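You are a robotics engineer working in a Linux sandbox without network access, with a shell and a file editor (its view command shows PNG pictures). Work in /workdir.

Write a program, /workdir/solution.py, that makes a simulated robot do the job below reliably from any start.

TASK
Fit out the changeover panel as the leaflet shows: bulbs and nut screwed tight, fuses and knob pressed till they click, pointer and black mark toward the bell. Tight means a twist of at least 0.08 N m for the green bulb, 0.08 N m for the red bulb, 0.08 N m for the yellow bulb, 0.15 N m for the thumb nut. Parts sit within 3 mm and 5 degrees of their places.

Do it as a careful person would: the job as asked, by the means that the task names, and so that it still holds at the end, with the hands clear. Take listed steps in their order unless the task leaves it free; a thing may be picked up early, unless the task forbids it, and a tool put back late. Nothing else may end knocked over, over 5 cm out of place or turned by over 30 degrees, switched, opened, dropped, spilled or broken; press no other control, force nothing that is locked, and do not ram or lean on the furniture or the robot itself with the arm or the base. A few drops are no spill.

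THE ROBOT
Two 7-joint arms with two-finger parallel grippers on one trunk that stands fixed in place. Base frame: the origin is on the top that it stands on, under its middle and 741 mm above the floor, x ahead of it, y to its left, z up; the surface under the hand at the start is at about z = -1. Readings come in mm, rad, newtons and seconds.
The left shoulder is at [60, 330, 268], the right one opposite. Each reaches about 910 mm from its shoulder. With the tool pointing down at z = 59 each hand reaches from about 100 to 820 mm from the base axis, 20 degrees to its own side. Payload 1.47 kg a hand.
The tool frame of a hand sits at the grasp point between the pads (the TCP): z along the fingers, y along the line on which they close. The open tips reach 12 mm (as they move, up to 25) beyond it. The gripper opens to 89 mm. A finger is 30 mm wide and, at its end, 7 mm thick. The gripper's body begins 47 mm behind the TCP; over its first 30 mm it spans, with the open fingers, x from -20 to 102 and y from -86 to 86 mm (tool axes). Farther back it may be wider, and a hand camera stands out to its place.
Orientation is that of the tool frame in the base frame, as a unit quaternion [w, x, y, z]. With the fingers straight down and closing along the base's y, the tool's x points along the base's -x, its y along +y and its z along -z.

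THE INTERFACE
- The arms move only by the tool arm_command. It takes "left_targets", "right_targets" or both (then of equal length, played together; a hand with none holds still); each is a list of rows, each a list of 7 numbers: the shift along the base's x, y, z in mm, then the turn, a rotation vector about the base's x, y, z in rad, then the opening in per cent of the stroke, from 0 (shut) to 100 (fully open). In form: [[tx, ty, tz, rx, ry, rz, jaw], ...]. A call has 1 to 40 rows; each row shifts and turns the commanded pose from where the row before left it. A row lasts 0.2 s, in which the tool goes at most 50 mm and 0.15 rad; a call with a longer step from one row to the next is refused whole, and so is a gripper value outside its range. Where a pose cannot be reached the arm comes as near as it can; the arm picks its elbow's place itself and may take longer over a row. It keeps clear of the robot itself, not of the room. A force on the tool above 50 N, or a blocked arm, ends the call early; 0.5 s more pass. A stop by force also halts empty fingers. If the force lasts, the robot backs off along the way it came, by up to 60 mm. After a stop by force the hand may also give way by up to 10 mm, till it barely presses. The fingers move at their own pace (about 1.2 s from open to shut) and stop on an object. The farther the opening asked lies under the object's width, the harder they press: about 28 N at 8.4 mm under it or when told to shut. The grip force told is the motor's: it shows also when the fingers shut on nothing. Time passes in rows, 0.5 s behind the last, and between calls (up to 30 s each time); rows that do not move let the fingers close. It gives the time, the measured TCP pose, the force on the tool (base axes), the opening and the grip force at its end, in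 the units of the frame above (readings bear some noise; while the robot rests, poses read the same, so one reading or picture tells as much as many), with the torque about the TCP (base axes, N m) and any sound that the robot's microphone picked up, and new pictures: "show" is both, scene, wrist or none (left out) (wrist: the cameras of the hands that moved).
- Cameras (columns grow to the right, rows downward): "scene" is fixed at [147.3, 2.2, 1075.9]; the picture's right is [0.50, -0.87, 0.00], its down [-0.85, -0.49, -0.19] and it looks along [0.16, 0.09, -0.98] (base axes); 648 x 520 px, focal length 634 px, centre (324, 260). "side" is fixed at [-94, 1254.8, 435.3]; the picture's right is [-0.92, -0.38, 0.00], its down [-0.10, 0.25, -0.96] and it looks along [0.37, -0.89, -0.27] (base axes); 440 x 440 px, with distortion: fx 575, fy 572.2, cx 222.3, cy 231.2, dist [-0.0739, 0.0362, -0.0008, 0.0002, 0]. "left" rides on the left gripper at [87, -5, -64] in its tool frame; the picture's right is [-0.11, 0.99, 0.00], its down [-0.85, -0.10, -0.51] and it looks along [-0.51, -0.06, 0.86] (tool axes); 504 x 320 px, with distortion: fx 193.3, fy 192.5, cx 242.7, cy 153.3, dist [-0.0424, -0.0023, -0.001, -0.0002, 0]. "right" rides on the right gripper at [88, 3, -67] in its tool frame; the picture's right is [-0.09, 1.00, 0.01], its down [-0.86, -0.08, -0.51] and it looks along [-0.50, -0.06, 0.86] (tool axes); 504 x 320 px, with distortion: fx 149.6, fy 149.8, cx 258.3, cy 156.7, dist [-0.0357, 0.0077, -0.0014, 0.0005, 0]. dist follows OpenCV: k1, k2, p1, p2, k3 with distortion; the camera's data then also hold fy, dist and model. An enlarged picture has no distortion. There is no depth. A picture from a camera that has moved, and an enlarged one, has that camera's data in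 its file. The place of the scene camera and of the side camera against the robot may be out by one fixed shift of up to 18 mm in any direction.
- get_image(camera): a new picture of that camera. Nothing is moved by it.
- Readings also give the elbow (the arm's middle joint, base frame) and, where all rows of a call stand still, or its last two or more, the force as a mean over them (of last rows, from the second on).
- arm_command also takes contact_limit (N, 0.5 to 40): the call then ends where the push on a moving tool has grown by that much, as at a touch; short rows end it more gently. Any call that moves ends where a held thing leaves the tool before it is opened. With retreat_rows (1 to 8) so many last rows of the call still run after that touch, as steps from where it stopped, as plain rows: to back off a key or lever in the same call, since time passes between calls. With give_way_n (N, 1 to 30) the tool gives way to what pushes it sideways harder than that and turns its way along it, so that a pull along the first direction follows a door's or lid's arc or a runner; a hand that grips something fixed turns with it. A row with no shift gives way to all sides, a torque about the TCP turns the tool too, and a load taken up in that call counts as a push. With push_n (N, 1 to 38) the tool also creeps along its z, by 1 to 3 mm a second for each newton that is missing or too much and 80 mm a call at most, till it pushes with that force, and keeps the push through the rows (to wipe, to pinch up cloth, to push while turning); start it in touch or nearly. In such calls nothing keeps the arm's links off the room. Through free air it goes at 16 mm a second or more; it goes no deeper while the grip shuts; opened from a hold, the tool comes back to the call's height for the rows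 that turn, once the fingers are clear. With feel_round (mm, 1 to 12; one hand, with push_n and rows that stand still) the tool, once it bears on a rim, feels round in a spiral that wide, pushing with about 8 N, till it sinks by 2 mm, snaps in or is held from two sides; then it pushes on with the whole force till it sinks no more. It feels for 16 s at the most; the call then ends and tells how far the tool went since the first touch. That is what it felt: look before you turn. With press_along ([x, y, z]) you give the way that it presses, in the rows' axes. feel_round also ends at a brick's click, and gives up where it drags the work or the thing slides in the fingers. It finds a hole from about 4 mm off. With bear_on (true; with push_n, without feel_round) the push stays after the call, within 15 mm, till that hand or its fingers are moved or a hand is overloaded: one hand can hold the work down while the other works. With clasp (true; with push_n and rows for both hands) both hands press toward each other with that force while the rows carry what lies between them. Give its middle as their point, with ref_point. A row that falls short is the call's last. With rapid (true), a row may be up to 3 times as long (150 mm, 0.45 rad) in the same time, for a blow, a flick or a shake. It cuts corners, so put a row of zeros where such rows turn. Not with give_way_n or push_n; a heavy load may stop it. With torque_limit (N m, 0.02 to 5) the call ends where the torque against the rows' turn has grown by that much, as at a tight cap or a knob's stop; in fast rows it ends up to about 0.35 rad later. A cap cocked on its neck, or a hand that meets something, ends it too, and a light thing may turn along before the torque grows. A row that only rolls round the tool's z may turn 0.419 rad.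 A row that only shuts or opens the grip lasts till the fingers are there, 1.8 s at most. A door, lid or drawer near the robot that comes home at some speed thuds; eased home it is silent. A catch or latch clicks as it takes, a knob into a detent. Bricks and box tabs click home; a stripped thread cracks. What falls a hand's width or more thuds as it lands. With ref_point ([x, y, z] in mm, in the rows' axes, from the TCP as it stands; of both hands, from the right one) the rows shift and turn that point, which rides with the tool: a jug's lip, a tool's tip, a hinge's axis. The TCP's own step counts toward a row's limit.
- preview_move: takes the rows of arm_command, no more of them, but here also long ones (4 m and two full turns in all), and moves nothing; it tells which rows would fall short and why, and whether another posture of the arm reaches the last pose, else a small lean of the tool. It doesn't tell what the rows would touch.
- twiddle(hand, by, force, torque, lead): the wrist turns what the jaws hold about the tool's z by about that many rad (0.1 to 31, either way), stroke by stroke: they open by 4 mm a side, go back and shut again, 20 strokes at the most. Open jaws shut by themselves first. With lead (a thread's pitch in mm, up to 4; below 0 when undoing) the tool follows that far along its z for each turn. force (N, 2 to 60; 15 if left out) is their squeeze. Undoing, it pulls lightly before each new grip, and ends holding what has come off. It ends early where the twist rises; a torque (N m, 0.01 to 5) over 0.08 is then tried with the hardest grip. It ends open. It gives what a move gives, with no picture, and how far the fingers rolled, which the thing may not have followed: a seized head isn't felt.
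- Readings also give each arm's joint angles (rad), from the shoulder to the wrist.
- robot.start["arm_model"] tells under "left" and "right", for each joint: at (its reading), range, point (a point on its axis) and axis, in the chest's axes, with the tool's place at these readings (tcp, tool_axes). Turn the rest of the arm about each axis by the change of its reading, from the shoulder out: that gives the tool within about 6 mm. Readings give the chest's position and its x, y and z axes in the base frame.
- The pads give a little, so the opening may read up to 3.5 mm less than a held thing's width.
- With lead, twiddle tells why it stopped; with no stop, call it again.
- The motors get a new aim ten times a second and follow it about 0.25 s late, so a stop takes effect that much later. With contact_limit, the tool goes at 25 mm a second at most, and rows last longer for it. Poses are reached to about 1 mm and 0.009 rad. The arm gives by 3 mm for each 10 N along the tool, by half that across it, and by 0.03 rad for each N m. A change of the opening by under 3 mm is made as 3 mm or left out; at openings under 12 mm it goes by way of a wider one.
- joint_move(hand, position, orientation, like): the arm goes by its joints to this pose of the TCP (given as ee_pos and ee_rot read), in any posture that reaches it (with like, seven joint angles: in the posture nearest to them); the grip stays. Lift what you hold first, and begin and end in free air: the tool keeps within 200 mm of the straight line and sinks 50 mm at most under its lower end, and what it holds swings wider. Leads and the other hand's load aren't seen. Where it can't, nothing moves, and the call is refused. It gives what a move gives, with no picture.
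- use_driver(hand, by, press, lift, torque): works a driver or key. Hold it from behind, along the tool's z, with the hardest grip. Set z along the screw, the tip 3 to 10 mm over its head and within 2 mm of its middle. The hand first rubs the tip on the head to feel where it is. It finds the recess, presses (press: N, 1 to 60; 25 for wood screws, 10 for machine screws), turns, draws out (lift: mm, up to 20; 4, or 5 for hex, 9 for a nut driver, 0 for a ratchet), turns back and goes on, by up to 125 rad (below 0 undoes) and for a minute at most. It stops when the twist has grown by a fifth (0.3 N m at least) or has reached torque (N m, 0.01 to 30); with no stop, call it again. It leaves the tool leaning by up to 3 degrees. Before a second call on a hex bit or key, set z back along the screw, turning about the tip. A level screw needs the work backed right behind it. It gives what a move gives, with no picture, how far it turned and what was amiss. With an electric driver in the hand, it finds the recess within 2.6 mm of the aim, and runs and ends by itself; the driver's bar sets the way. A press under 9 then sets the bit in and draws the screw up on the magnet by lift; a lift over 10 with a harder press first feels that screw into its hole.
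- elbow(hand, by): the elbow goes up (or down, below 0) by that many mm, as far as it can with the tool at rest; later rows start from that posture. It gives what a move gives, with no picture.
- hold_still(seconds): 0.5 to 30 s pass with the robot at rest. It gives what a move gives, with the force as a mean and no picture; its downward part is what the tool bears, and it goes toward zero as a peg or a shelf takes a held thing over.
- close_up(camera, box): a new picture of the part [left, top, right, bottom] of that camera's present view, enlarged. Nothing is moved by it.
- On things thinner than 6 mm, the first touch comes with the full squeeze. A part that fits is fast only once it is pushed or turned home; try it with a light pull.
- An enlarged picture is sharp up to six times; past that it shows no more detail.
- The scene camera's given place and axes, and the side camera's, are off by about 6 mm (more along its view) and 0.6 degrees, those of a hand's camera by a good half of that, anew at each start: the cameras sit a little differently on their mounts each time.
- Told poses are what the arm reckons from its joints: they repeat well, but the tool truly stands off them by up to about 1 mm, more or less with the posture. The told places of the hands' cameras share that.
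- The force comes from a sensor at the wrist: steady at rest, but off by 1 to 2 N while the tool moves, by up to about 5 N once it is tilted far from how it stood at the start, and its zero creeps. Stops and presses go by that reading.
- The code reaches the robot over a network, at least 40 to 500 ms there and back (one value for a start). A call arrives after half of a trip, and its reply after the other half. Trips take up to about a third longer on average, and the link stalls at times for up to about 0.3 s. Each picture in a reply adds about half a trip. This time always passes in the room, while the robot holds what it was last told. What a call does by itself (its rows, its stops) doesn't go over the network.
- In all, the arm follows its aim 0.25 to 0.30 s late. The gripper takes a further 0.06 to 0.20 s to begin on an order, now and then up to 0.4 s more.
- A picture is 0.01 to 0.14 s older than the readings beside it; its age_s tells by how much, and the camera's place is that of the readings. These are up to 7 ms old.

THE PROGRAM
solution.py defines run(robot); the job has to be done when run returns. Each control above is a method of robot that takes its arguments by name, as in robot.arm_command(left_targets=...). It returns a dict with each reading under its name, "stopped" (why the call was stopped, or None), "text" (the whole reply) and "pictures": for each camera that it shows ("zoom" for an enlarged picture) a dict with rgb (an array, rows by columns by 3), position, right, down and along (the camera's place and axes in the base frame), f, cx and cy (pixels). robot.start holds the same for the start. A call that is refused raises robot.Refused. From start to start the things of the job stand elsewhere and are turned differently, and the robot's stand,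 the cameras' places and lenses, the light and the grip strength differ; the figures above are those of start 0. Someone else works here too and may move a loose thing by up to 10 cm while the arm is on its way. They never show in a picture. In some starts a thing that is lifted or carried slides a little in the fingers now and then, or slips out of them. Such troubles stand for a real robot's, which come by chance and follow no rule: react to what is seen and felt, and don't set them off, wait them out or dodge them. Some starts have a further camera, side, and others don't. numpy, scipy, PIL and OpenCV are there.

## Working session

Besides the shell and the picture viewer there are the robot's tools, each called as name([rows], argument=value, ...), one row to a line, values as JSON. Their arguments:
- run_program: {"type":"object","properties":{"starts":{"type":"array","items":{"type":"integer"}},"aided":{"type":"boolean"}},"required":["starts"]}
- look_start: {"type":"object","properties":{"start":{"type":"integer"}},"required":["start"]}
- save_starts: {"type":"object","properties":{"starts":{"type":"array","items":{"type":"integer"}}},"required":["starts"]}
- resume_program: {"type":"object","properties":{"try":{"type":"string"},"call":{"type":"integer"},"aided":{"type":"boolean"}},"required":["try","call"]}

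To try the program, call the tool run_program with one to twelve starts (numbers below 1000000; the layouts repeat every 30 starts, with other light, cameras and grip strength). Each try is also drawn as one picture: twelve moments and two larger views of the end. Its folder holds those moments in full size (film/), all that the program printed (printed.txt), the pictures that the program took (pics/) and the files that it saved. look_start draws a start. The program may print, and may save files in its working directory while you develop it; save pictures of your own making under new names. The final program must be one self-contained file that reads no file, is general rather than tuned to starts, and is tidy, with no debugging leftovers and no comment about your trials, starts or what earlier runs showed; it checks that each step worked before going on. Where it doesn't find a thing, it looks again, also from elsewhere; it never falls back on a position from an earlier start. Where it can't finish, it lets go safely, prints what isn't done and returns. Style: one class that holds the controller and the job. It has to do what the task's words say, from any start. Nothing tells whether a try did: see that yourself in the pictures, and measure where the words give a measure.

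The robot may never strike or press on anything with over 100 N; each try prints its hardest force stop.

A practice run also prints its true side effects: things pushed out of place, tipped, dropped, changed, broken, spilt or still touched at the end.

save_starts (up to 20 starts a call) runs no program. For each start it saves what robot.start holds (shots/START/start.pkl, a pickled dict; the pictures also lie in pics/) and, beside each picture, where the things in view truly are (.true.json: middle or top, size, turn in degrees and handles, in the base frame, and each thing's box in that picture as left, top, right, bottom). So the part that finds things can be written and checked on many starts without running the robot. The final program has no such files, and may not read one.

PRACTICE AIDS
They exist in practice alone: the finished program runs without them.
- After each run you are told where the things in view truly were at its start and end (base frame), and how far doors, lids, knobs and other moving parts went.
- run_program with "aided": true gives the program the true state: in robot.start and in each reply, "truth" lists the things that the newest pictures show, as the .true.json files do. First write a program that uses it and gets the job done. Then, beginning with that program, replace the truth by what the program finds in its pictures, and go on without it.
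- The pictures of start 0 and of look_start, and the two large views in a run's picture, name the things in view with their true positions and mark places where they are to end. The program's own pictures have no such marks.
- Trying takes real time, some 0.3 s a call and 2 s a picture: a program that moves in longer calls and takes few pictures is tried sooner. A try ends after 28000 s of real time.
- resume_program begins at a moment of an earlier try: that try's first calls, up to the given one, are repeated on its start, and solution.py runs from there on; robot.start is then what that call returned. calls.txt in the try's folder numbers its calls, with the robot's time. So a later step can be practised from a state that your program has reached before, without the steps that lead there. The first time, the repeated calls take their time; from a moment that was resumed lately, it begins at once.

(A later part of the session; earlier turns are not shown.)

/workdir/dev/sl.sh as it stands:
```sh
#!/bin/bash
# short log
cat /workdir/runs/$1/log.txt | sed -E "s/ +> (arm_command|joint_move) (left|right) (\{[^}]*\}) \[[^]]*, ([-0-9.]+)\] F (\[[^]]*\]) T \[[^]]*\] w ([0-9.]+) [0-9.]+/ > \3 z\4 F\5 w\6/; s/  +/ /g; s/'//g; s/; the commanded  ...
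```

```bash
cd /workdir && dev/sl.sh 039_start10 170 | grep -v "^\[[0-9]* c[0-9]*\] > " | awk '/PLAN cover/{f=1} f' | head -150
```

```text
[593 c262] PLAN cover right True 1.19 54 72 14.99 [ 346.43 -487.56 -9.78] 0.13 [ 272.33 -296.31 12.63] 0.00
[611 c270] refit cover 0.95 [-0.59 -0.03 0.01 -0.1 0.03 0. ] 0.95 0.01
[616 c273] refit cover 0.92 [-0.01 0.03 0. -0.04 0.02 0.01] 0.92 0.04
[620 c275] gripped 54.00 54 22.30 [0.4 0.1 0.7]
[622 c277] hold cover 0.86 [-0.17 -0.08 -0.18 -0.12 0. 0.08] 54.00
[624 c278] DROP cover [ 303.4 -328.9 111.9]
[630 c281] SETBACK cover test drop 
[630 c281] SAVED 281
[636 c292] leads [[320.0, -420.0, 11.0], [510.0, -10.0, 11.0], [210.0, 150.0, 11.0]] [(cover, None), (knob, None)]
[636 c292] examine [ 320. -420. 10.63]
[675 c302] examined cover 0.93 [ 344.63 -428.89 12.55] 163.51
[675 c302] PLAN cover right False 2.35 66 84 18.51 [ 348.37 -430.98 27.02] 163.51 [ 430. -515.1 17.63] 90.00
[712 c306] refit cover 0.91 [ 0.19 -0.72 -0.42 -0.08 0.16 0.1 ] 0.91 0.02
[718 c309] refit cover 0.93 [ 0.04 0.03 0.04 0.05 0.1 -0.05] 0.94 1.48
[722 c311] gripped 66.00 66 23.30 [0.2 0.5 0.3]
[723 c313] hold cover 0.94 [-0.09 -0.07 -0.21 0.04 -0.21 0.02] 66.00
[732 c318] hold cover 0.97 [ 0.05 -0.02 -0.05 -0.01 -0.27 0.02] 66.00
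[760 c333] examined cover 0.62 [ 429.83 -499.97 17.6 ] 89.96
[760 c333] PLAN cover right False 3.08 66 84 54.96 [ 429.82 -484.87 17.59] 89.96 [ 430. -500. -9.37] 0.00
[793 c337] refit cover 0.96 [-0.13 -0.07 -0.18 -0.03 -0.06 -0.02] 0.96 0.14
[798 c340] refit cover 0.98 [ 0.04 -0.11 -0.22 0.1 -0.06 -0.01] 0.97 0.45
[803 c342] gripped 66.00 66 26.80 [0. 0.4 0.7]
[805 c344] hold cover 0.94 [ 0.03 -0.14 0.12 0.14 -0.21 0.01] 66.00
[814 c349] hold cover 0.88 [ 0.03 -0.03 0.02 0.04 0.02 0.1 ] 66.00
[823 c353] PLAN cover right True 1.13 54 72 15.00 [ 430. -500. -9.37] 0.00 [ 272.33 -296.31 12.63] 0.00
[831 c357] refit cover 0.77 [ 0.32 -0.23 -0.17 -0.02 0.04 0.08] 0.77 0.02
[836 c360] refit cover 0.80 [ 0.11 -0.12 -0.17 -0.1 -0.11 0.02] 0.80 0.15
[840 c362] gripped 54.00 54 27.40 [0. 0.1 0.5]
[842 c364] hold cover 0.74 [-0. -0.16 -0.02 -0.02 0.06 -0.13] 54.00
[842 c364] slid? 0.74 0.07 [-0.01 -0.09 -0.01 -0.1 0.05 -0.22] [ 0.26 0. -0.97]
[851 c368] hold cover 0.75 [-0.01 0.09 0.01 -0.03 -0.06 -0.04] 54.00
[851 c368] slid? 0.75 0.03 [-0.01 0.11 0.01 -0.06 -0.07 -0.08] [ 0.26 0. -0.97]
[851 c369] panel 0.88 [0.19 0.09 0.04] [-0.06 0.05 0.01] 0.88 0.88
[860 c371] sunk cover [ 0.25 0.31 25.56 0.16 0.01 0.05]
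[862 c373] hold cover 0.74 [-0. 0.03 -0. -0.04 -0.01 -0.02] 54.00
[862 c373] slid? 0.74 0.03 [ 0.01 0.07 -0.02 -0.08 -0. -0.07] [ 0.26 -0. -0.97]
[862 c374] panel 0.89 [0.01 0.13 0.58] [-0.08 0.06 0.14] 0.89 0.89
[871 c376] sunk cover [-0.08 0.58 25.56 0.17 0.05 -0.08]
[888 c377] sunk cover [ 2.01 0.37 27.06 0.31 -0.96 0.98]
[890 c379] hold cover 0.72 [-0.02 0.01 -0.02 -0.01 -0.03 0.02] 54.00
[890 c379] slid? 0.72 0.02 [ 0.01 0.02 -0.05 -0.02 -0.03 0.01] [ 0.25 -0.02 -0.97]
[890 c380] panel 0.91 [ 0.28 -0.23 0.3 ] [-0.05 0.05 0.03] 0.91 0.91
[899 c382] sunk cover [-0.47 0.3 25.57 0.2 0.06 0.79]
[904 c383] sunk cover [ 1.73 1.27 25.66 0.41 0.54 0.84]
[906 c384] SETBACK cover it does not go into its place 
[906 c384] SAVED 384
[925 c402] leads [[450.0, -455.0, 11.0], [405.0, -535.0, 11.0], [510.0, -10.0, 11.0]] [(knob, None)]
[925 c402] PLAN cover right True 1.49 66 84 14.87 [ 430.25 -501.09 -9.79] 0.13 [ 272.82 -296.32 12.63] 0.00
[949 c406] refit cover 0.78 [-0.06 -0.04 0.11 -0.02 -0.02 -0.06] 0.78 0.00
[954 c409] refit cover 0.73 [-0.02 -0.1 -0.07 -0. 0.11 0. ] 0.73 0.10
[958 c411] gripped 66.00 66 22.60 [-0.1 0.2 0.5]
[960 c413] hold cover 0.65 [-0.17 -0.08 -0.18 -0.09 -0.03 -0.07] 66.00
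[960 c413] slid? 0.69 1.59 [-0.38 -0.08 1.98 -0.02 5.71 -0.05] [ 0.26 -0. -0.97]
[973 c418] hold cover 0.71 [ 0.05 -0.01 0.03 -0.01 0.16 -0.05] 66.00
[973 c418] slid? 0.72 0.07 [-0.12 0.04 0.15 -0.07 0.09 -0.11] [ 0.26 0. -0.97]
[973 c419] panel 0.82 [-0.49 0.01 0.1 ] [-0.01 0.02 -0.09] 0.82 0.82
[983 c421] sunk cover [-0.63 0.09 25.83 -0.11 0.01 0.13]
[984 c423] hold cover 0.72 [-0.01 0.02 -0.01 -0.03 -0.03 -0.04] 66.00
[984 c423] slid? 0.73 0.06 [-0.15 0.07 0.09 -0.1 -0.09 -0.11] [ 0.26 0. -0.97]
[984 c424] panel 0.82 [ 0.06 0.27 -0.01] [0. 0.01 0. ] 0.82 0.82
[994 c426] sunk cover [-0.02 -0.66 25.74 -0.17 0.04 0.32]
[1011 c427] sunk cover [ 1.82 -0.56 25.44 -0.22 -0.05 0.07]
[1013 c429] hold cover 0.72 [-0.05 -0. -0.05 0.03 -0.03 0.02] 66.00
[1013 c429] slid? 0.72 0.06 [-0.1 -0. -0.01 0.04 -0.05 0.03] [ 0.26 0. -0.97]
[1013 c430] panel 0.83 [-0.38 -0.18 -0.04] [ 0. 0. -0.19] 0.83 0.83
[1023 c432] sunk cover [-0.15 0.57 25.68 0.4 -0.09 0.16]
[1034 c433] sunk cover [-1.29 -1.68 26.08 0.93 -0.07 2.34]
[1035 c434] SETBACK cover it does not go into its place 
[1035 c434] SAVED 434
[1060 c453] leads [[455.0, -455.0, 11.0], [405.0, -535.0, 11.0], [465.0, -520.0, 11.0]] [(knob, None)]
[1060 c453] PLAN cover right True 1.62 66 84 15.00 [ 430.59 -501.46 -9.99] 0.09 [ 272. -296.21 12.63] 0.00
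[1085 c457] refit cover 0.73 [-0.21 0.37 0.38 -0.12 0.02 0.04] 0.73 0.02
[1090 c460] refit cover 0.73 [-0. 0.12 -0.03 0.14 -0.01 -0.05] 0.62 2.40
[1094 c462] gripped 66.00 66 22.10 [-0.1 0.4 0.9]
[1096 c464] hold cover 0.70 [-0.02 -0.09 -0.05 -0.03 0.08 -0.15] 66.00
[1096 c464] slid? 0.63 0.47 [-0.01 -0.05 0.69 -0.15 1.04 -0.43] [-0.25 0. -0.97]
[1104 c468] hold cover 0.75 [ 0.02 -0.03 0.01 -0.01 0.04 0.08] 66.00
[1104 c468] slid? 0.70 0.45 [ 0.29 -0.04 0.45 -0.02 1.21 0.1 ] [-0.26 -0. -0.97]
[1104 c469] panel 0.89 [-0.45 -0.38 -0.22] [-0.01 0.04 0.09] 0.89 0.90
[1114 c471] sunk cover [-0.24 0.22 25.76 0.07 0.04 -0.02]
[1116 c473] hold cover 0.76 [ 0. 0.03 -0. 0. 0.01 0.01] 66.00
[1116 c473] slid? 0.70 0.44 [0.25 0.02 0.46 0.02 1.16 0.02] [-0.26 -0. -0.97]
[1116 c474] panel 0.89 [ 0.41 -0.06 0.02] [-0.04 0.03 0.05] 0.89 0.89
[1126 c476] sunk cover [-0.3 0.25 25.66 0.09 0.06 -0.24]
[1143 c477] sunk cover [ 0.29 -1.65 25.77 0.24 -0.26 -0.06]
[1145 c479] hold cover 0.74 [-0.01 -0.09 -0.04 0.06 0.08 0.02] 66.00
[1145 c479] slid? 0.70 0.70 [ 1.44 -0.05 -0.78 0.09 2.52 0.06] [-0.26 0.01 -0.97]
[1145 c480] panel 0.89 [-0.15 -0.08 -0.07] [-0.07 0. -0.16] 0.89 0.89
[1155 c482] sunk cover [ 0.2 0.75 25.61 -0.02 -0.1 1.01]
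[1165 c483] sunk cover [ 1.28 0.05 26.28 0.34 0.89 1.72]
[1166 c484] SETBACK cover it does not go into its place 
[1166 c484] SAVED 484
[1186 c502] leads [[455.0, -455.0, 11.0], [405.0, -535.0, 11.0], [465.0, -525.0, 11.0]] [(knob, None)]
[1186 c502] PLAN cover right True 2.05 54 72 29.92 [ 431.08 -501.1 -9.67] 0.35 [ 271.81 -296.74 12.63] 0.00
[1208 c506] refit cover 0.75 [ 0.04 -0.09 0.27 -0.4 0.29 -0.03] 0.75 0.32
[1214 c509] refit cover 0.78 [ 0.15 -0.11 -0.2 0.18 -0.3 -0.01] 0.72 2.00
[1217 c511] gripped 54.00 54 22.60 [-0.1 0.5 0.6]
[1219 c513] hold cover 0.61 [ 0.01 -0.11 -0.01 0.22 0.22 -0.21] 54.00
[1219 c513] slid? 0.65 0.60 [ 0.33 -0.12 -0.53 0.33 -1.94 -0.25] [ 0.5 0.01 -0.87]
[1228 c517] hold cover 0.68 [ 0.02 0.03 0. 0.09 0.14 -0.02] 54.00
[1228 c517] slid? 0.70 0.65 [ 0.16 -0.02 -0.33 0.15 -2.15 0.03] [ 0.5 0. -0.87]
[1228 c518] panel 0.95 [-0.31 0.79 0.12] [-0.04 0.01 0.01] 0.95 0.95
[1238 c520] sunk cover [-0.13 0.59 25.69 -0.08 0.15 -0.18]
[1239 c522] hold cover 0.70 [-0. -0.01 -0.01 0.03 0.04 0.01] 54.00
[1239 c522] slid? 0.70 0.68 [ 0.11 -0.07 -0.32 0.07 -2.27 0.09] [ 0.5 0. -0.87]
[1239 c523] panel 0.95 [0.09 0.12 0.38] [-0.06 0.03 0.07] 0.95 0.95
[1248 c525] sunk cover [-0.19 0.41 25.7 -0.12 0.12 -0.25]
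[1266 c526] sunk cover [ 1.07 -1.31 25.7 -0.11 0.11 1.05]
[1267 c528] hold cover 0.68 [-0.05 0.01 -0.04 -0.06 -0.1 0.07] 54.00
[1267 c528] slid? 0.69 0.69 [ 0.12 0.01 -0.39 -0.06 -2.34 0.08] [ 0.5 0.01 -0.87]
[1267 c529] panel 0.94 [-0.17 -0.06 0.34] [-0.04 0.01 -0.08] 0.94 0.94
[1276 c531] sunk cover [-0.12 -0.57 25.61 -0.01 -0.26 -0.85]
[1294 c532] sunk cover [-0.17 0.86 25.88 0.23 0.13 2.82]
[1295 c533] SETBACK cover it does not go into its place 
[1295 c533] SAVED 533
[1315 c551] leads [[450.0, -455.0, 11.0], [405.0, -535.0, 11.0], [510.0, -10.0, 11.0]] [(knob, None)]
[1315 c551] PLAN cover right True 2.14 66 84 30.00 [ 430.54 -500.78 -9.74] 0.23 [ 271.41 -295.88 12.63] 0.00
[1336 c555] refit cover 0.79 [-0.08 -0.27 0.04 -0.2 -0.03 -0.11] 0.79 0.14
[1342 c558] refit cover 0.78 [ 0.08 -0.06 -0.02 -0.07 0. -0.01] 0.78 0.14
[1346 c560] gripped 66.00 66 23.00 [-0.5 0.2 0.7]
[1347 c562] hold cover 0.67 [ 0.04 -0.12 0.03 -0.02 0.1 0.03] 66.00
[1347 c562] slid? 0.63 1.63 [-0.42 -0.09 1.25 -0.09 5.68 -0.01] [ 0.5 -0. -0.87]
[1353 c563] REFUSED joint_move it found no way there; nothing moved
[1363 c568] hold cover 0.65 [ 0.05 0. 0.03 -0.05 0.23 0.04] 66.00
[1363 c568] slid? 0.66 1.61 [-0.26 0.06 1.07 -0.04 5.66 0.05] [ 0.5 -0. -0.86]
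[1363 c569] panel 0.88 [ 0.36 -0.76 0.11] [ 0.07 0.04 -0.02] 0.88 0.88
[1372 c571] sunk cover [-0.48 -0.06 25.74 -0.09 -0.1 -0.02]
[1374 c573] hold cover 0.66 [ 0. -0. -0. 0.02 0.05 0.02] 66.00
[1374 c573] slid? 0.65 1.55 [-0.35 -0.04 1.06 0.04 5.4 0.03] [ 0.5 0. -0.87]
[1374 c574] panel 0.89 [-0.11 0.38 0.2 ] [0.07 0.05 0.09] 0.89 0.89
[1383 c576] sunk cover [-0.54 -0.11 25.55 0.04 -0.24 -0.17]
[1400 c577] sunk cover [ 1.28 -0.78 25.72 -0.13 0.21 0.71]
[1402 c579] hold cover 0.65 [-0.03 -0.01 -0.03 -0. -0.02 -0.04] 66.00
[1402 c579] slid? 0.65 1.54 [-0.36 0.01 1.01 -0.01 5.31 -0.1 ] [ 0.49 0. -0.87]
[1402 c580] panel 0.88 [-0.3 -0.3 0.4] [ 0.09 0.08 -0.07] 0.88 0.87
[1411 c582] sunk cover [-0.4 -0.68 25.46 -0.07 -0.12 -0.68]
[1428 c583] sunk cover [-0.79 0.01 25.88 -0.03 0.96 -0.07]
[1430 c584] SETBACK cover it does not go into its place 
[1430 c584] SAVED 584
[1432 c585] REFUSED joint_move it found no way there; nothing moved
[1456 c604] leads [[455.0, -455.0, 11.0], [405.0, -535.0, 11.0], [465.0, -520.0, 11.0]] [(knob, None)]
[1456 c604] PLAN cover right True 2.27 54 72 0.33 [ 430.33 -501.36 -9.99] 0.33 [ 271.36 -296.56 12.63] 0.00
[1478 c608] refit cover 0.01 [ 0.09 -0.12 0.04 0.01 0. 0.32] 0.02 2.54
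[1478 c608] SETBACK cover it does not lie as it was thought to 
[1478 c608] SAVED 608
[1484 c619] leads [[470.0, -455.0, 11.0], [500.0, -380.0, 11.0], [335.0, -440.0, 11.0]] [(cover, None), (knob, None)]
[1484 c619] examine [ 470. -455. 10.63]
[1525 c630] examined cover 0.81 [ 485.41 -419.67 5.69] 179.92
[1525 c630] PLAN cover right False 2.34 54 72 34.93 [ 485.41 -419.65 20.79] 179.92 [ 437.55 -486.92 23.63] 90.00
[1553 c634] refit cover 0.90 [ 0.42 0.57 -0.26 0.22 -0.19 0.07] 0.90 0.01
```

```bash
cd /workdir && cat src/b_kit.py; cat src/c_vision.py
```

```text
# ---------------------------------------------------------------- the kit

# The panel's frame: origin under its middle, y from the fuses toward the lamps and the bell.
COLUMNS = {"green": -124.8, "red": -57.8, "yellow": 9.2}
BOARD_TOP, BASE_TOP, SOCKET_TOP, COVER_TOP, SHOULDER_TOP, STUD_TOP = 22, 42, 49, 52, 52, 65
BASE_Y, SOCKET_Y = -50, 70
SWITCH, POST = {"x": 108, "y": -50}, {"x": 108, "y": 64}


def panel_shape():
    solids = [box(330, 220, 0, BOARD_TOP, rounding=2),
              box(46.4, 58.4, BOARD_TOP - 2, 48, rounding=1.5, **SWITCH),
              lathe((3, 48), (3, 63.6), (1.9, STUD_TOP), sides=16, **SWITCH),
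              lathe((17, BOARD_TOP), (17, 40), **POST),
              lathe((7, 40), (7, SHOULDER_TOP), **POST),
              lathe((2.9, SHOULDER_TOP), (2.9, 63.6), (1.9, STUD_TOP), sides=16, **POST)]
    marks = [lathe((17, 40), **POST), lathe((7, SHOULDER_TOP), **POST)]
    marks += [lathe((3, 48.2), x=SWITCH["x"] + dx, y=SWITCH["y"] + dy, sides=16)
              for dx in (-14, 0, 14) for dy in (-20, 20)]
    for x in COLUMNS.values():
        socket = {"x": x, "y": SOCKET_Y}
        solids += [lathe((22, BOARD_TOP), (22, 26), (14.5, 31), **socket),
                   lathe((14, 31), (14, SOCKET_TOP), **socket),
                   box(32, 72, BOARD_TOP, BASE_TOP - 0.2, x, BASE_Y)]
        marks += [lathe((22, 26), **socket), lathe((14, SOCKET_TOP), **socket),
                  lathe((8, SOCKET_TOP), **socket),
                  box(32, 72, BASE_TOP - 0.2, BASE_TOP - 0.2, x, BASE_Y),
                  box(10.6, 44.4, BASE_TOP - 0.2, BASE_TOP - 0.2, x, BASE_Y)]
        marks += [lathe((2.5, BASE_TOP + 0.2), x=x, y=BASE_Y + dy, sides=16) for dy in (-31, 31)]
    return shape(solids, marks, [box(331.5, 221.5, 0, 4)])  # the board's lower edge is lost in its shadow


LEAFLET_LEAN = shift(0, -76, 0) @ turn(X, 60)
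# Each part's frame: origin under its middle and z up, as it sits on the panel.
SHAPES = {
    "panel": panel_shape(),
    "leaflet": shape([apply(LEAFLET_LEAN, box(420, 304, -2, 0, 0, 152))]),
    "tea glass": shape([lathe((30, 0), (52, 19))], [lathe((52, 19))], [lathe((25, 0), (25, 90))]),
    "tin": shape([lathe((37, 0), (37, 108))], [lathe((37, 108))]),
    "bulb block": shape([box(45, 200, 0, 24)],
                        [box(45, 200, 24, 24), *(lathe((7.4, 24), y=y) for y in (-68, 0, 68))]),
    "grooved block": shape([box(44, 210, 0, 19)], [box(16.5, 210, 19, 19, x) for x in (-13.75, 13.75)]),
    "fuse": shape([box(10, 44, 0, 12, rounding=1), box(22, 52, 12, 20, rounding=1.8),
                   box(16.2, 40, 20, 36, rounding=2.8)], [box(4, 26, 36.2, 36.2)]),
    "cover": shape([box(54, 66, 0, 30)],
                   [box(54, 66, 0, 0), box(48, 60, 0, 0), box(54, 66, 30, 30), lathe((4.4, 30)),
                    box(7, 12, 30.2, 30.2, 0, 25.6),
                    *(box(7, 7, 30.2, 30.2, x, y) for x, y in ((22, 0), (-22, 0), (0, -25)))]),
    "knob": shape([lathe((15, 0), (15, 5)), box(11.9, 32, 4, 21, 0, 1, rounding=1.1)],
                  [box(4.2, 14.2, 21.2, 21.2, 0, 9), lathe((4.05, 0))] * 3, is_black=True),
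    "gong": shape([lathe((28.1, 0), (28, 10), (25.8, 14), (18, 17.3), (10, 19.2), (3.2, 20), sides=48)],
                  [lathe((28.1, 0), sides=48), *[lathe((3.2, 20))] * 6]),  # its hole shows far better than its rim
    "nut": shape([lathe((11.5, 0), (11.5, 14))], [lathe((11.5, 14)), lathe((3.2, 14)), lathe((3.2, 0))]),
    "bulb": shape([lathe((5.9, 0), (6.9, 1), (6.9, 15.2)), lathe((11, 15.2), (14.1, 23.4)),
                   lathe((14.1, 23.4), (14.1, 53), (13.6, 56), (10.8, 59.5), (5.6, 60.7))]),
}

# Points of each part and the colour that shows there; a bulb's glass has the bulb's own colour.
TINTS = {
    "fuse": {"yellow": [(0, -12, 4), (0, 12, 4)], "pale": [(0, -10, 30), (0, 10, 30), (0, 23, 16), (0, -23, 16)]},
    "cover": {"red": [(0, -25, 30.2)], "green": [(-22, 0, 30.2)], "yellow": [(22, 0, 30.2)]},
    "knob": {"pale": [(0, 6, 21.2), (0, 12, 21.2)], "dark": [(0, -5, 21), (0, -10, 21)]},
    "gong": {},
    "nut": {"yellow": [(7, 0, 13), (-7, 0, 13), (0, 7, 13), (0, -7, 13)]},
    "bulb": {None: [(0, 0, 36), (0, 0, 44), (0, 0, 52)]},
}
ON_SIDE = turn(Y, -90)
ROUND = ("gong", "nut", "bulb")
MARKED = ("cover", "knob")
BLOCKS = ("bulb block", "grooved block")
CLUTTER = ("tea glass", "tin")


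def lying(kind, attitude, yaws):
    """Poses of a thing that rests on the origin in an attitude, turned by each of yaws degrees."""
    points = apply(attitude, SHAPES[kind].points)
    low, high = points.min(0), points.max(0)
    return [turn(Z, yaw) @ shift(*-(low + high)[:2] / 2, -low[2]) @ attitude for yaw in yaws]


def stances(kind):
    """The poses in which a thing may lie on the table."""
    yaws = {"leaflet": range(-130, -49, 3), "panel": range(0, 360, 3),
            **dict.fromkeys(BLOCKS, range(0, 180, 3)), **dict.fromkeys(("gong", "nut", *CLUTTER), [0])}
    return lying(kind, ON_SIDE if kind in ("fuse", "bulb") else np.eye(4), yaws.get(kind, range(0, 360, 10)))


def any_stances(kind):
    """Poses, some 15 degrees apart, for every way in which a part may have come to rest."""
    poses = []
    for tilt in range(0, 91 if kind == "nut" else 181, 15):
        count = 1 if kind in ROUND else max(1, 2 * round(5 * np.sin(np.radians(tilt)) + 0.3))
        for roll in np.arange(count) * 180 / count:
            poses += lying(kind, turn(Y, -tilt) @ turn(Z, roll), range(0, 360, 10))
    return np.array(poses)


def middle_of(kind, pose):
    points = SHAPES[kind].points
    return apply(pose, (points.min(0) + points.max(0)) / 2)


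def tilt_of(pose):
    return degrees_between(pose[:3, 2], Z)


def skew(kind, a, b):
    """By how many degrees two poses of a part differ; a round part's turn about its axis does not count."""
    return degrees_between(a[:3, 2], b[:3, 2]) if kind in ROUND else np.degrees(norm(step_to(a, b)[3:]))


def plainest(kind, pose):
    """Of the poses in which a symmetrical part looks the same, the one whose x and z point up the most."""
    yaws = range(360) if kind in ROUND else (0, 180) if kind == "fuse" else (0,)
    if kind == "nut" and pose[2, 2] < 0:
        pose = pose @ shift(*2 * middle_of(kind, np.eye(4))) @ turn(X, 180)
    return max((pose @ turn(Z, yaw) for yaw in yaws), key=lambda twin: twin[2, 0])


def seat(kind, x, y, z, yaws, rim, rest=0.0, push=5, colour=None, clicks=0, lead=None, torque=None):
    """A part's place on the panel, with each pose in which it fits there.

    Off its hole the part stops rim mm too high; in its hole it rests that high till it is fastened.
    """
    return SimpleNamespace(kind=kind, colour=colour, name=" ".join(filter(None, (colour, kind))),
                           poses=np.array([shift(x, y, z) @ turn(Z, yaw) for yaw in yaws]),
                           rim=rim, rest=rest, push=push, clicks=clicks, lead=lead, torque=torque)


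ANY_WAY = range(0, 360, 15)
SEATS = [*(seat("fuse", x, BASE_Y, 30, (0, 180), rim=12, rest=6, push=12, clicks=24) for x in COLUMNS.values()),
         seat("cover", **SWITCH, z=BOARD_TOP, yaws=[0], rim=26),
         seat("knob", **SWITCH, z=52.8, yaws=[0], rim=12, rest=1.5, push=9, clicks=34),
         seat("gong", **POST, z=35, yaws=ANY_WAY, rim=13),
         seat("nut", **POST, z=55, yaws=ANY_WAY, rim=10, rest=5.3, lead=1.0, torque=0.22),
         *(seat("bulb", x, SOCKET_Y, 33.5, ANY_WAY, rim=15.5, rest=7, colour=colour, lead=2.8, torque=0.12)
           for colour, x in COLUMNS.items())]


def grip(frames, width, face, avoid=None, cost=0.0):
    """A way to pinch a part along the y of each frame: pads on the face and off what is wider.

    Both are given as (half width, bottom, top) in the frame's x and z.
    """
    def spread(half, bottom, top):
        return np.array([(x, 0, z) for x in np.linspace(-half, half, 7) for z in np.linspace(bottom, top, 7)])

    return SimpleNamespace(frames=frames, width=width, face=spread(*face), avoid=avoid and spread(*avoid),
                           cost=cost)


def endwise(length):
    return [shift(0, 0, length / 2) @ turn(X, way) for way in (90, -90)]


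ALONG, ACROSS, AROUND = ([turn(Z, yaw) for yaw in yaws] for yaws in ((0, 180), (90, 270), ANY_WAY))
GRIPS = {
    "fuse": [grip(ALONG, 40, (7, 25, 35), (11, 0, 20)), grip(ALONG, 52, (10, 13, 19)),
             grip(ACROSS, 16, (10, 23, 35), (26, 0, 20)), grip(ACROSS, 22, (16, 13, 19), cost=1),
             grip(endwise(36), 36, (4, -10, 10), cost=0.5)],
    "cover": [grip(ALONG, 66, (10, 13, 29)), grip(ACROSS, 54, (10, 13, 29))],
    "knob": [grip(ACROSS, 12, (10, 9, 20), (15, 0, 5)), grip(shift(*Y) @ ALONG, 32, (5, 6, 20), cost=2),
             grip([frame for frame in AROUND if abs(frame[0, 1]) > 0.7], 30, (3, 1, 4), cost=2)],
    "gong": [grip(AROUND, 56, (6, 4, 9))],
    "nut": [grip(AROUND, 22.5, (0, 4, 14)), grip(endwise(14), 14, (7, -7, 7), cost=1)],
    "bulb": [grip(AROUND, 28, (0, 28, 50)), grip(endwise(61), 61, (3, -3, 3), cost=1)],
}

# ---------------------------------------------------------------- fitting shapes to pictures

def camera_pose(picture):
    pose = shift(*picture["position"])
    u, _, vt = np.linalg.svd(np.array([picture["right"], picture["down"], picture["along"]]).T)
    pose[:3, :3] = u @ vt
    return pose


def make_view(picture, pose, screens=()):
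    """An enlarged picture with its camera's pose and the convex solids (camera frame) in its way."""
    rgb = np.asarray(picture["rgb"], np.float32)
    light = cv2.GaussianBlur(rgb + 30, (0, 0), 0.8)
    return SimpleNamespace(rgb=rgb, light=light, tone=np.log(light), pose=pose, f=picture["f"],
                           centre=np.array([picture["cx"], picture["cy"]]) - 0.5,
                           size=np.array(rgb.shape[1::-1]),
                           screens=[hull_planes(screen) for screen in screens], own_screens=len(screens))


def project(view, points):
    """Pixels of points that are given in the camera's frame."""
    return view.centre + view.f * points[..., :2] / np.maximum(points[..., 2:], 5.0)


def pixels_of(view, points):
    return project(view, apply(inverse(view.pose), points))


def in_picture(view, pixels, margin=3):
    return ((pixels > margin) & (pixels < view.size - 1 - margin)).all(-1)


def sample(image, pixels):
    grid = np.asarray(pixels, np.float32).reshape(len(pixels), -1, 2)
    values = cv2.remap(image, grid, None, cv2.INTER_LINEAR, borderMode=cv2.BORDER_REPLICATE)
    return values.reshape(pixels.shape[:-1] + image.shape[2:])


def behind(hulls, eye, points, skin):
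    """Which points a convex solid, shrunk by skin, hides from the eye."""
    hidden = np.zeros(len(points), bool)
    for planes in hulls:
        near = planes[:, :3] @ eye + planes[:, 3] + skin
        far = points @ planes[:, :3].T + planes[:, 3] + skin
        open_to_doubt = np.flatnonzero(~((near > 0) & (far > 0)).any(1))
        far = far[open_to_doubt]
        crossing = near / (near - far + 1e-12)
        enter = np.where(near > 0, crossing, 0).max(1)
        leave = np.where(far > 0, crossing, 1).min(1)
        hidden[open_to_doubt[enter < leave]] = True
    return hidden


def outline(model, placed, view, spacing=4.0):
    """Samples along the visible edges of a model that is placed in the camera's frame."""
    seen = apply(placed, model.points)
    pixels = project(view, seen)
    firsts, seconds, shares, pieces = [], [], [], []
    for piece, (low, high) in enumerate(model.spans):
        ring = low + cv2.convexHull(pixels[low:high].astype(np.float32), returnPoints=False)[:, 0]
        after = np.roll(ring, -1)
        lengths = np.minimum(norm(pixels[after] - pixels[ring]), 1500.0) + 1e-9
        run = np.cumsum(lengths)
        count = max(8, int(run[-1] / spacing))
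        stations = (np.arange(count) + 0.5) * run[-1] / count
        side = np.searchsorted(run, stations)
        firsts.append(ring[side])
        seconds.append(after[side])
        shares.append(1 - (run[side] - stations) / lengths[side])
        pieces.append(np.full(count, piece))
    first, second, share, piece = map(np.concatenate, (firsts, seconds, shares, pieces))
    points = seen[first] + share[:, None] * (seen[second] - seen[first])
    keep = in_picture(view, project(view, points)) & (np.minimum(seen[first, 2], seen[second, 2]) > 5)
    back = inverse(placed)
    keep[keep] = ~behind(model.hulls, back[:3, 3], apply(back, points[keep]), 0.15)
    keep[keep] = ~behind(view.screens, np.zeros(3), points[keep], 0.0)
    if model.is_black:
        dark = keep & (piece < len(model.solids))
        keep[dark] = ~(behind(model.hulls, back[:3, 3], apply(back, 1.5 * points[dark]), 0.3)
                       | behind(view.screens[:view.own_screens], np.zeros(3), 1.5 * points[dark], 0.0))
    along = (pixels[second] - pixels[first])[keep]
    normals = np.c_[along[:, 1], -along[:, 0]] / (norm(along)[:, None] + 1e-9)
    return SimpleNamespace(first=first[keep], second=second[keep], share=share[keep, None],
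                           piece=piece[keep], normals=normals, pixels=project(view, points[keep]),
                           scale=view.f / points[keep, 2])


def nearest_edges(view, edges, reach):
    """For each sample, the offset (pixels) and strength (0 to 1) of the best edge across it.

    An edge lies where the brightness changes fastest, and is as strong as the ratio of that change.
    """
    reach = np.maximum(reach * edges.scale, 1.5)[:, None]
    half = int(min(reach.max(), 40)) + 2
    offsets = np.arange(-half, half + 0.1, 0.5)
    tangents = edges.normals[:, ::-1] * [1, -1]
    line = edges.pixels[:, None] + offsets[:, None] * edges.normals[:, None]
    light = sum(sample(view.light, line + k * tangents[:, None]) for k in (-1.5, 0, 1.5)) / 3
    slope = norm(light[:, 2:] - light[:, :-2])
    before, here, after = slope[:, :-2], slope[:, 1:-1], slope[:, 2:]
    ratio = norm(np.log(light[:, 3:-1] / light[:, 1:-3]))
    offsets = offsets[2:-2]
    strength = np.clip(ratio - 0.015, 0, None) / (ratio + 0.08) * ((here >= before) & (here > after))
    merit = strength * np.exp(-0.5 * (offsets / reach) ** 2) * (np.abs(offsets) <= reach + 0.5)
    best = np.arange(len(merit)), merit.argmax(1)
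    bend = np.minimum(before[best] - 2 * here[best] + after[best], -1e-9)
    fine = np.clip(0.25 * (before[best] - after[best]) / bend, -0.25, 0.25)
    return offsets[best[1]] + fine, strength[best] * (merit[best] > 0)


def adjust(sightings, spread, reaches, spacing=4.0):
    """Finds the unknowns that lay model edges on picture edges.

    sightings(unknowns) lists (model, its pose in the camera's frame, view); the unknowns start
    at zero and are believed within spread. Edges are sought as far (mm) as each of reaches in
    turn. Gives the unknowns and, for each sighting, how well it matches, from 0 to 1.
    """
    spread = np.asarray(spread, float)
    free = np.flatnonzero(spread)
    unknowns = np.zeros(len(spread))

    def misses(values, targets):
        found = []
        for (model, placed, view), (edges, goal, _) in zip(sightings(values), targets):
            points = model.points[edges.first] * (1 - edges.share) + model.points[edges.second] * edges.share
            found.append((project(view, apply(placed, points)) * edges.normals).sum(1) - goal)
        return found

    for reach in reaches:
        targets = []
        for model, placed, view in sightings(unknowns):
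            edges = outline(model, placed, view, spacing)
            offset, strength = nearest_edges(view, edges, reach) if len(edges.pixels) else np.zeros((2, 0))
            targets.append((edges, (edges.pixels * edges.normals).sum(1) + offset, strength))
        miss = np.concatenate(misses(unknowns, targets))
        strength = np.concatenate([target[2] for target in targets])
        width = np.maximum(0.3 * reach * np.concatenate([target[0].scale for target in targets]), 0.5)
        slopes = np.array([np.concatenate(misses(unknowns + 1e-3 * spread * (np.arange(len(spread)) == k),
                                                 targets)) - miss for k in free]).T / 1e-3
        step = np.zeros(len(free))
        for _ in range(5):
            weight = 0.2 * strength / width ** 2 / (1 + ((miss + slopes @ step) / width / 2) ** 2) ** 2
            step = -np.linalg.solve(slopes.T * weight @ slopes + np.eye(len(free)),
                                    slopes.T @ (weight * miss) + unknowns[free] / spread[free])
        unknowns[free] += step * spread[free]
    matches = [np.sum(np.minimum(2 * strength, 1) * np.exp(-0.5 * (miss / np.maximum(0.3 * edges.scale, 1.2)) ** 2))
               / max(len(miss), 25) for miss, (edges, _, strength) in zip(misses(unknowns, targets), targets)]
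    return unknowns, matches


def fit_pose(model, pose, views, spread, reaches, axes=np.eye(4)):
    """Refines a pose, free by spread along and about the given axes. Also gives the mean match."""
    middle = shift(*(model.points.min(0) + model.points.max(0)) / 2)
    start, back = inverse(axes) @ pose @ middle, inverse(middle)

    def posed(step):
        return axes @ nudged(start, step) @ back

    step, matches = adjust(lambda step: [(model, inverse(view.pose) @ posed(step), view) for view in views],
                           spread, reaches, spacing=3.0)
    return posed(step), float(np.mean(matches))


def plan_view(view, spot, extent, grain):
    """The view turned straight down and cut to a square around spot, grain mm to the pixel.

    Its field holds the edges' doubled directions, each of a length up to 1.
    """
    pose = shift(*view.pose[:3, 3]) @ DOWN
    local = apply(inverse(pose), spot)
    half = int(extent / grain)
    plan = SimpleNamespace(pose=pose, f=local[2] / grain, centre=half - local[:2] / grain,
                           size=np.array([2 * half + 1] * 2), screens=[], own_screens=0)
    steps = (np.arange(4 * half + 2) - 0.5) * grain / 2 - half * grain
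    pixels = pixels_of(view, spot + np.stack(np.broadcast_arrays(-steps, steps[:, None], 0), -1))
    coarseness = view.f / norm(local) * grain / 4
    tone = sample(cv2.GaussianBlur(view.tone, (0, 0), coarseness) if coarseness > 0.8 else view.tone, pixels)
    dx, dy = (cv2.Sobel(tone, -1, *order) / 4 for order in ((1, 0), (0, 1)))
    power = (dx * dx + dy * dy).sum(2)
    field = np.dstack([(dx * dx - dy * dy).sum(2), 2 * (dx * dy).sum(2)])
    field *= (in_picture(view, pixels) / (power + 0.015))[..., None]
    plan.field = cv2.resize(cv2.GaussianBlur(field, (0, 0), 1.0), tuple(plan.size),
                            interpolation=cv2.INTER_AREA)
    return plan


def score_maps(model, stances, view, spot, radius, grain):
    """How well a model matches in each stance, at each point of a grid within radius of spot."""
    points = carried(np.array(stances), model.points)
    height = points[..., 2].max(1).mean() / 2
    middle = np.array(spot, float) + height * Z
    lean = norm((middle - view.pose[:3, 3])[:2]) / max(view.pose[2, 3] - middle[2], 1)
    size = 1.15 * norm(points[..., :2]).max() + min(lean, 3) * height + 5 * grain
    plan = plan_view(view, middle, radius + size, grain)
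    room = int(radius / grain)
    scores = []
    for stance in stances:
        edges = outline(model, inverse(plan.pose) @ shift(*spot) @ stance, plan, spacing=1.0)
        doubled = (edges.normals[:, 0] + 1j * edges.normals[:, 1]) ** 2 / max(len(edges.pixels), 1)
        stencil = np.zeros((*(plan.size - 2 * room), 2), np.float32)
        column, row = np.clip(np.rint(edges.pixels).astype(int) - room, 0, len(stencil) - 1).T
        np.add.at(stencil, (row, column), np.c_[doubled.real, doubled.imag])
        scores.append(cv2.matchTemplate(plan.field, stencil, cv2.TM_CCORR))
    return np.array(scores)


def peaks_of(scores, stances, spot, grain, count):
    """The best (score, pose) in score maps, each at a place of its own."""
    best = scores.max(0)
    room = len(best) // 2
    peaks = np.argwhere(best == ndimage.maximum_filter(best, 15))
    peaks = peaks[np.argsort(-best[tuple(peaks.T)])[:count]]
    return [(best[row, column], shift(*(spot + grain * np.array([room - column, row - room, 0])))
             @ stances[scores[:, row, column].argmax()]) for row, column in peaks]


def search(model, stances, view, spot, radius, grain, count=1):
    """The likeliest (score, pose) of a model within radius of spot, lying in one of the stances."""
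    return peaks_of(score_maps(model, stances, view, spot, radius, grain), stances, spot, grain, count)


def tint_of(rgb):
    """The name of a colour that is given as a multiple of the table's."""
    red, green, blue = rgb
    if red > 1.7 * green and red > 1.5 * blue:
        return "red"
    if green > 1.3 * red and green > 1.1 * blue:
        return "green"
    if min(red, green) > 1.3 * blue:
        return "yellow"
    return "pale" if rgb.mean() > 1.1 else "dark"


def tint_match(kind, colour, pose, view, grey):
    """The share of a part's visible colour points that have their colour in the view."""
    placed = inverse(view.pose) @ pose
    eye, agreed = inverse(placed)[:3, 3], []
    for tint, points in TINTS.get(kind, {}).items():
        for point in np.array(points, float):
            others = [planes for planes in SHAPES[kind].hulls if (planes @ [*point, 1]).max() > 0]
            seen = apply(placed, point[None])
            pixel = project(view, seen)
            if in_picture(view, pixel) & ~behind(others, eye, point[None], 0) & ~behind(view.screens, 0 * X, seen, 0):
                agreed.append(tint_of((sample(view.rgb, pixel)[0] + 4) / (grey + 4)) == (tint or colour))
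    return np.mean(agreed) if agreed else 1.0


def table_grey(view, spot):
    """The table's colour around a spot on it: the median of the duller pixels there."""
    ring = np.vstack([lathe((radius, 0)) for radius in (35, 45, 60, 80)]) + spot
    pixels = np.clip(pixels_of(view, ring), 0, view.size - 1)
    colours = sample(view.rgb, pixels)
    dull = (np.ptp(colours, axis=1) < 0.3 * colours.max(1)) & (colours.mean(1) > 45) & (colours.mean(1) < 165)
    return np.median(colours[dull], axis=0) if dull.sum() > 10 else np.full(3, 85.0)


def new_part(kind, colour, pose, worth):
    return SimpleNamespace(kind=kind, colour=colour, pose=pose, worth=worth, seat=None, sounds=[],
                           is_examined=False, is_fast=False)


def either_way(kind, pose):
    """The pose, and the half turn from it where only the part's marks tell the two apart."""
    return [pose, pose @ turn(Z, 180)] if kind in MARKED else [pose]


def colours_of(kind):
    return list(COLUMNS) if kind == "bulb" else [None]


def is_mistaken(part, pose, view):
    """Whether the colours in a view suit another bulb, or the part turned end for end, clearly better."""
    grey = table_grey(view, pose[:3, 3])
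    best = max(tint_match(part.kind, colour, twin, view, grey)
               for twin in either_way(part.kind, pose) for colour in colours_of(part.kind))
    return best > tint_match(part.kind, part.colour, pose, view, grey) + 0.55


def detect(kind, view, spot, radius, count, obstacles=()):
    """What looks like the thing, lying flat within radius of spot and outside the obstacles."""
    found = []
    for score, guess in search(SHAPES[kind], stances(kind), view, spot, radius, 2.5 if kind in BLOCKS else 1.5, count):
        middle = middle_of(kind, guess)
        if score < 0.22 or gaps(obstacles, middle) < 2:
            continue
        grey = table_grey(view, np.r_[middle[:2], spot[2]])
        for start in either_way(kind, guess):
            pose, match = fit_pose(SHAPES[kind], start, [view], [3, 3, 0.5, 0.01, 0.01, 0.15], (3, 2, 1.5, 1, 1))
            found += [new_part(kind, colour, pose, match + score + tint_match(kind, colour, pose, view, grey) - 1)
                      for colour in colours_of(kind)]
    return found


def locate(kind, colour, views, spots, obstacles):
    """The likeliest pose of a part that rests anyhow on one of the spots, the lowest first, from views all round."""
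    model, guesses = SHAPES[kind], []
    for spot in spots:
        poses = any_stances(kind)
        scores = score_maps(model, poses, views[0], spot, 36, 2.0)
        kept = np.argsort(-scores.max((1, 2)))[:500]
        scores = scores[kept] + sum(score_maps(model, poses[kept], view, spot, 36, 2.0) for view in views[1:])
        guesses += [peak for one, pose in zip(scores, poses[kept]) for peak in peaks_of(one[None], [pose], spot, 2.0, 2)]
    tried, found = [], []
    for _, guess in sorted(guesses, key=lambda peak: -peak[0])[:600]:
        points = apply(guess, model.points)
        if (len(tried) == 16 or any(norm(points[:, None] - other).min(1).mean() < 4 for other in tried)
                or gaps(obstacles, points.mean(0)) < 0):
            continue
        tried.append(points)
        rough, _ = fit_pose(model, guess, views, [8, 8, 8, 0.2, 0.2, 0.2], (6, 5, 4, 3, 2))
        for start in either_way(kind, rough):
            pose, match = fit_pose(model, start, views, [3, 3, 3, 0.1, 0.1, 0.1], (2, 1.5, 1, 0.7))
            tint = np.mean([tint_match(kind, colour, pose, view, table_grey(view, spots[0])) for view in views])
            points = np.vstack([apply(pose, model.points), middle_of(kind, pose)])
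            heights = points[:, 2].min() - np.array(spots)[:, 2]
            afloat = min(gaps(obstacles, points).min(), heights[0], *np.abs(heights))
            worth = match + 0.4 * (tint - 1) - 0.02 * max(0, abs(afloat) - 2)
            found.append(new_part(kind, colour, plainest(kind, pose), worth))
    LOG("located", [(round(p.worth, 2), round(tilt_of(p.pose))) for p in sorted(found, key=lambda p: -p.worth)[:8]])
    return max(found, key=worth_of, default=None)


def worth_of(part):
    return part.worth
```

```bash
cd /workdir && grep -n "located\|examine" runs/039_start10/log.txt | head -20; ls runs/039_start10 | grep "v03[0-6]"; cat dev/mont2.py; cat dev/lib.py
```

```text
80:[220 c90] located [(np.float64(0.84), 89), (np.float64(0.84), 89), (np.float64(0.84), 89), (np.float64(0.84), 89), (np.float64(0.84), 89), (np.float64(0.84), 89), (np.float64(0.84), 89), (np.float64(0.84), 89)]
81:[220 c90] examined fuse 0.84 [591.61  29.39   1.7 ] 89.13
131:[383 c163] located [(np.float64(0.83), 90), (np.float64(0.83), 90), (np.float64(0.83), 90), (np.float64(0.83), 90), (np.float64(0.83), 90), (np.float64(0.83), 90), (np.float64(0.83), 90), (np.float64(0.56), 94)]
132:[383 c163] examined fuse 0.83 [201.43 173.24   1.74] 90.04
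177:[487 c224] examine [ 235.   -150.     10.63]
181:[527 c235] located [(np.float64(0.8), 57), (np.float64(0.8), 57), (np.float64(0.8), 57), (np.float64(0.8), 57), (np.float64(0.8), 57), (np.float64(0.8), 57), (np.float64(0.8), 57), (np.float64(0.8), 57)]
182:[527 c235] examined fuse 0.80 [ 228.25 -154.5    26.66] 56.71
224:[636 c292] examine [ 320.   -420.     10.63]
228:[675 c302] located [(np.float64(0.93), 164), (np.float64(0.93), 164), (np.float64(0.93), 164), (np.float64(0.93), 164), (np.float64(0.93), 164), (np.float64(0.93), 164), (np.float64(0.93), 164), (np.float64(0.93), 164)]
229:[675 c302] examined cover 0.93 [ 344.63 -428.89   12.55] 163.51
244:[760 c333] located [(np.float64(0.62), 90), (np.float64(0.62), 90), (np.float64(0.62), 90), (np.float64(0.62), 90), (np.float64(0.62), 90), (np.float64(0.62), 90), (np.float64(0.62), 90), (np.float64(0.62), 90)]
245:[760 c333] examined cover 0.62 [ 429.83 -499.97   17.6 ] 89.96
494:[1484 c619] examine [ 470.   -455.     10.63]
498:[1525 c630] located [(np.float64(0.81), 180), (np.float64(0.81), 180), (np.float64(0.81), 180), (np.float64(0.81), 180), (np.float64(0.81), 180), (np.float64(0.81), 180), (np.float64(0.81), 180), (np.float64(0.81), 180)]
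499:[1525 c630] examined cover 0.81 [ 485.41 -419.67    5.69] 179.92
514:[1598 c661] located [(np.float64(0.76), 90), (np.float64(0.76), 90), (np.float64(0.76), 90), (np.float64(0.76), 90), (np.float64(0.76), 90), (np.float64(0.71), 90), (np.float64(0.71), 90), (np.float64(0.71), 90)]
515:[1598 c661] examined cover 0.76 [ 430.07 -499.63   23.4 ] 89.96
555:[1724 c724] examine [510.   -10.    10.63]
559:[1760 c735] located [(np.float64(0.28), 78), (np.float64(0.06), 109), (np.float64(0.06), 76), (np.float64(0.04), 77), (np.float64(0.04), 75), (np.float64(0.01), 74), (np.float64(0.01), 106), (np.float64(-0.0), 73)]
560:[1760 c735] examine [210.   150.    10.63]
v0302_examine0.jpg
v0302_examine1.jpg
v0302_examine2.jpg
v0306_refit.jpg
v0309_refit.jpg
v0313_hold.jpg
v0318_hold.jpg
v0333_examine0.jpg
v0333_examine1.jpg
v0333_examine2.jpg
v0337_refit.jpg
v0340_refit.jpg
v0344_hold.jpg
v0349_hold.jpg
v0357_refit.jpg
v0360_refit.jpg
v0364_hold.jpg
v0368_hold.jpg
v0369_panel.jpg
import sys,glob,cv2,numpy as np
from PIL import Image
cols=int(sys.argv[1]); ims=[]; W=1512//cols
for a in sys.argv[2:]:
    r,s,n=a.split(':')
    for fn in sorted(glob.glob(f'/workdir/runs/{int(r):03d}_start{s}/'+(f'v{int(n):04d}_*' if n.isdigit() else n))):
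        im=np.array(Image.open(fn).convert('RGB')); k=min(W/im.shape[1],(W*320//504)/im.shape[0]); im=cv2.resize(im,None,fx=k,fy=k,interpolation=cv2.INTER_AREA)
        c=np.zeros((W*320//504+1,W+1,3),np.uint8); c[:im.shape[0],:im.shape[1]]=im
        cv2.putText(c,s+' '+fn.split('/')[-1],(4,16),0,0.5,(255,255,0),1); ims.append(c)
while len(ims)%cols: ims.append(np.zeros_like(ims[0]))
Image.fromarray(np.vstack([np.hstack(ims[i:i+cols]) for i in range(0,len(ims),cols)])).save('/tmp/a.png')
import traceback,glob,pickle,json,time,sys
from PIL import Image
_src=''.join(open(_f).read() for _f in sorted(glob.glob('/workdir/src/*.py'))); open('/tmp/all.py','w').write(_src); exec(compile(_src,'/tmp/all.py','exec'))
np.set_printoptions(precision=2,suppress=True,linewidth=200)
def shot(s): return pickle.load(open(f'/workdir/shots/{s}/start.pkl','rb'))
def truth(s):
    T={}
    for f in glob.glob(f'/workdir/shots/{s}/pics/*.true.json'):
        for t in json.load(open(f))['things']: T[(t['name'],tuple(t['centre']))]=t
    return list(T.values())
def dots(im,px,col=(255,0,255),k=1,r=12):
    for p in px: cv2.circle(im,tuple(int(round(16*(k*a+(k-1)/2))) for a in p),r,col,-1,cv2.LINE_AA,4)
    return im
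def montage(ims,cols,out):
    ims=list(ims); ims=[cv2.resize(i,ims[0].shape[1::-1]) for i in ims]
    while len(ims)%cols: ims.append(np.zeros_like(ims[0]))
    Image.fromarray(np.vstack([np.hstack(ims[i:i+cols]) for i in range(0,len(ims),cols)])).save(out)
def LOG(*a): print(*a)
KN={'porcelain fuse':'fuse','switch cover':'cover','bell gong':'gong','pointer knob':'knob','thumb nut':'nut','green bulb':'bulb','red bulb':'bulb','yellow bulb':'bulb','bulb block':'bulb block','grooved block':'grooved block'}
def world(s):
    "an offline Fitter that knows the truth of start s"
    f=Fitter(SimpleNamespace(start=shot(s))); T=truth(s)
    tp=[t for t in T if 'panel' in t['name']][0]; f.table=tz=tp['foot_top_z'][0]
    f.fixtures['panel']=shift(*tp['centre'][:2],tz)@turn(Z,tp['yaw'])
    for t in T:
        at=shift(*t['centre'][:2],tz); k=KN.get(t['name'])
        if 'leaf' in t['name']: f.fixtures['leaflet']=at@turn(Z,t['yaw'])@shift(0,-20,0)
        if 'glass' in t['name']: f.fixtures['tea glass']=at
        if k:
            p=at@lying(k,turn(Y,-t['tilt']),[t['yaw']+180])[0] if k in('fuse','bulb') else at@turn(Z,t['yaw'])
            f.parts.append(new_part(k,t['name'].split()[0] if k=='bulb' else None,p,1))
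    f.backdrop=SimpleNamespace(things=[(p.kind,p.pose) for p in f.parts]); f.fixtures.setdefault('tin',f.fixtures['leaflet']@shift(490,50,0)); f.fixtures.setdefault('tea glass',f.fixtures['leaflet']@shift(-490,50,0))
    return f
def wview(fn):
    rgb,pose,f,c,sc,th=pickle.load(open(fn,'rb')); v=make_view(dict(rgb=rgb,f=f,cx=c[0]+.5,cy=c[1]+.5),pose); v.screens=sc; v.own_screens=min(5,len(sc)); return v,th
def drawn(v,*things,k=1.5):
    im=cv2.resize(v.rgb.astype(np.uint8),None,fx=k,fy=k,interpolation=cv2.INTER_CUBIC)
    for kind,pose in things: dots(im,outline(SHAPES[kind] if isinstance(kind,str) else kind,inverse(v.pose)@pose,v,5).pixels,k=k,r=10)
    return im
def DRAW(*a): pass
def saved(run,n):
    s=int(run.split('start')[1]); f=Fitter(SimpleNamespace(start=shot(s if glob.glob(f"/workdir/shots/{s}") else s%20 if s%30>19 else s%30))); vars(f).update(pickle.load(open(f'/workdir/runs/{run}/st{n}.pkl','rb')))
    f.backdrop=SimpleNamespace(things=wview(sorted(glob.glob(f'/workdir/runs/{run}/w*survey.pkl'))[0])[1])
    f.state=dict(f.state); f.state['right_joint angles']=f.state['left_joint angles']=PARKED
    for p in f.parts:
        if p.seat: p.seat=[s for s in SEATS if np.allclose(s.poses[0],p.seat.poses[0])][0]
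    return f
def scatter(x,y,c=None,title='',size=(480,360)):
    W,H=size; im=np.full((H,W,3),255,np.uint8); x=np.asarray(x,float); y=np.asarray(y,float)
    def sc(v,a,b,V): return a+(b-a)*(v-V.min())/(np.ptp(V)+1e-9)
    for V,ax in ((x,0),(y,1)):
        st=10**np.floor(np.log10(np.ptp(V)/2.5+1e-9)); st*=[1,2,5][int(np.searchsorted([8,16],np.ptp(V)/st))]
        for t in np.arange(np.ceil(V.min()/st)*st,V.max(),st):
            p=int(sc(t,40,W-10,V) if ax==0 else sc(t,H-20,20,V))
            cv2.line(im,*(((p,20),(p,H-20)) if ax==0 else ((40,p),(W-10,p))),(220,220,220)); cv2.putText(im,f'{t:g}',(p-10,H-5) if ax==0 else (2,p+4),0,.4,(0,0,0))
    col=np.zeros((len(x),3)) if c is None else cv2.applyColorMap(sc(np.asarray(c,float),0,255,np.asarray(c,float)).astype(np.uint8)[:,None],cv2.COLORMAP_JET)[:,0,::-1]
    for a,b,k in zip(sc(x,40,W-10,x),sc(y,H-20,20,y),col): cv2.circle(im,(int(a),int(b)),3,tuple(map(int,k)),-1)
    cv2.putText(im,title,(45,14),0,.45,(0,0,0)); return im
```

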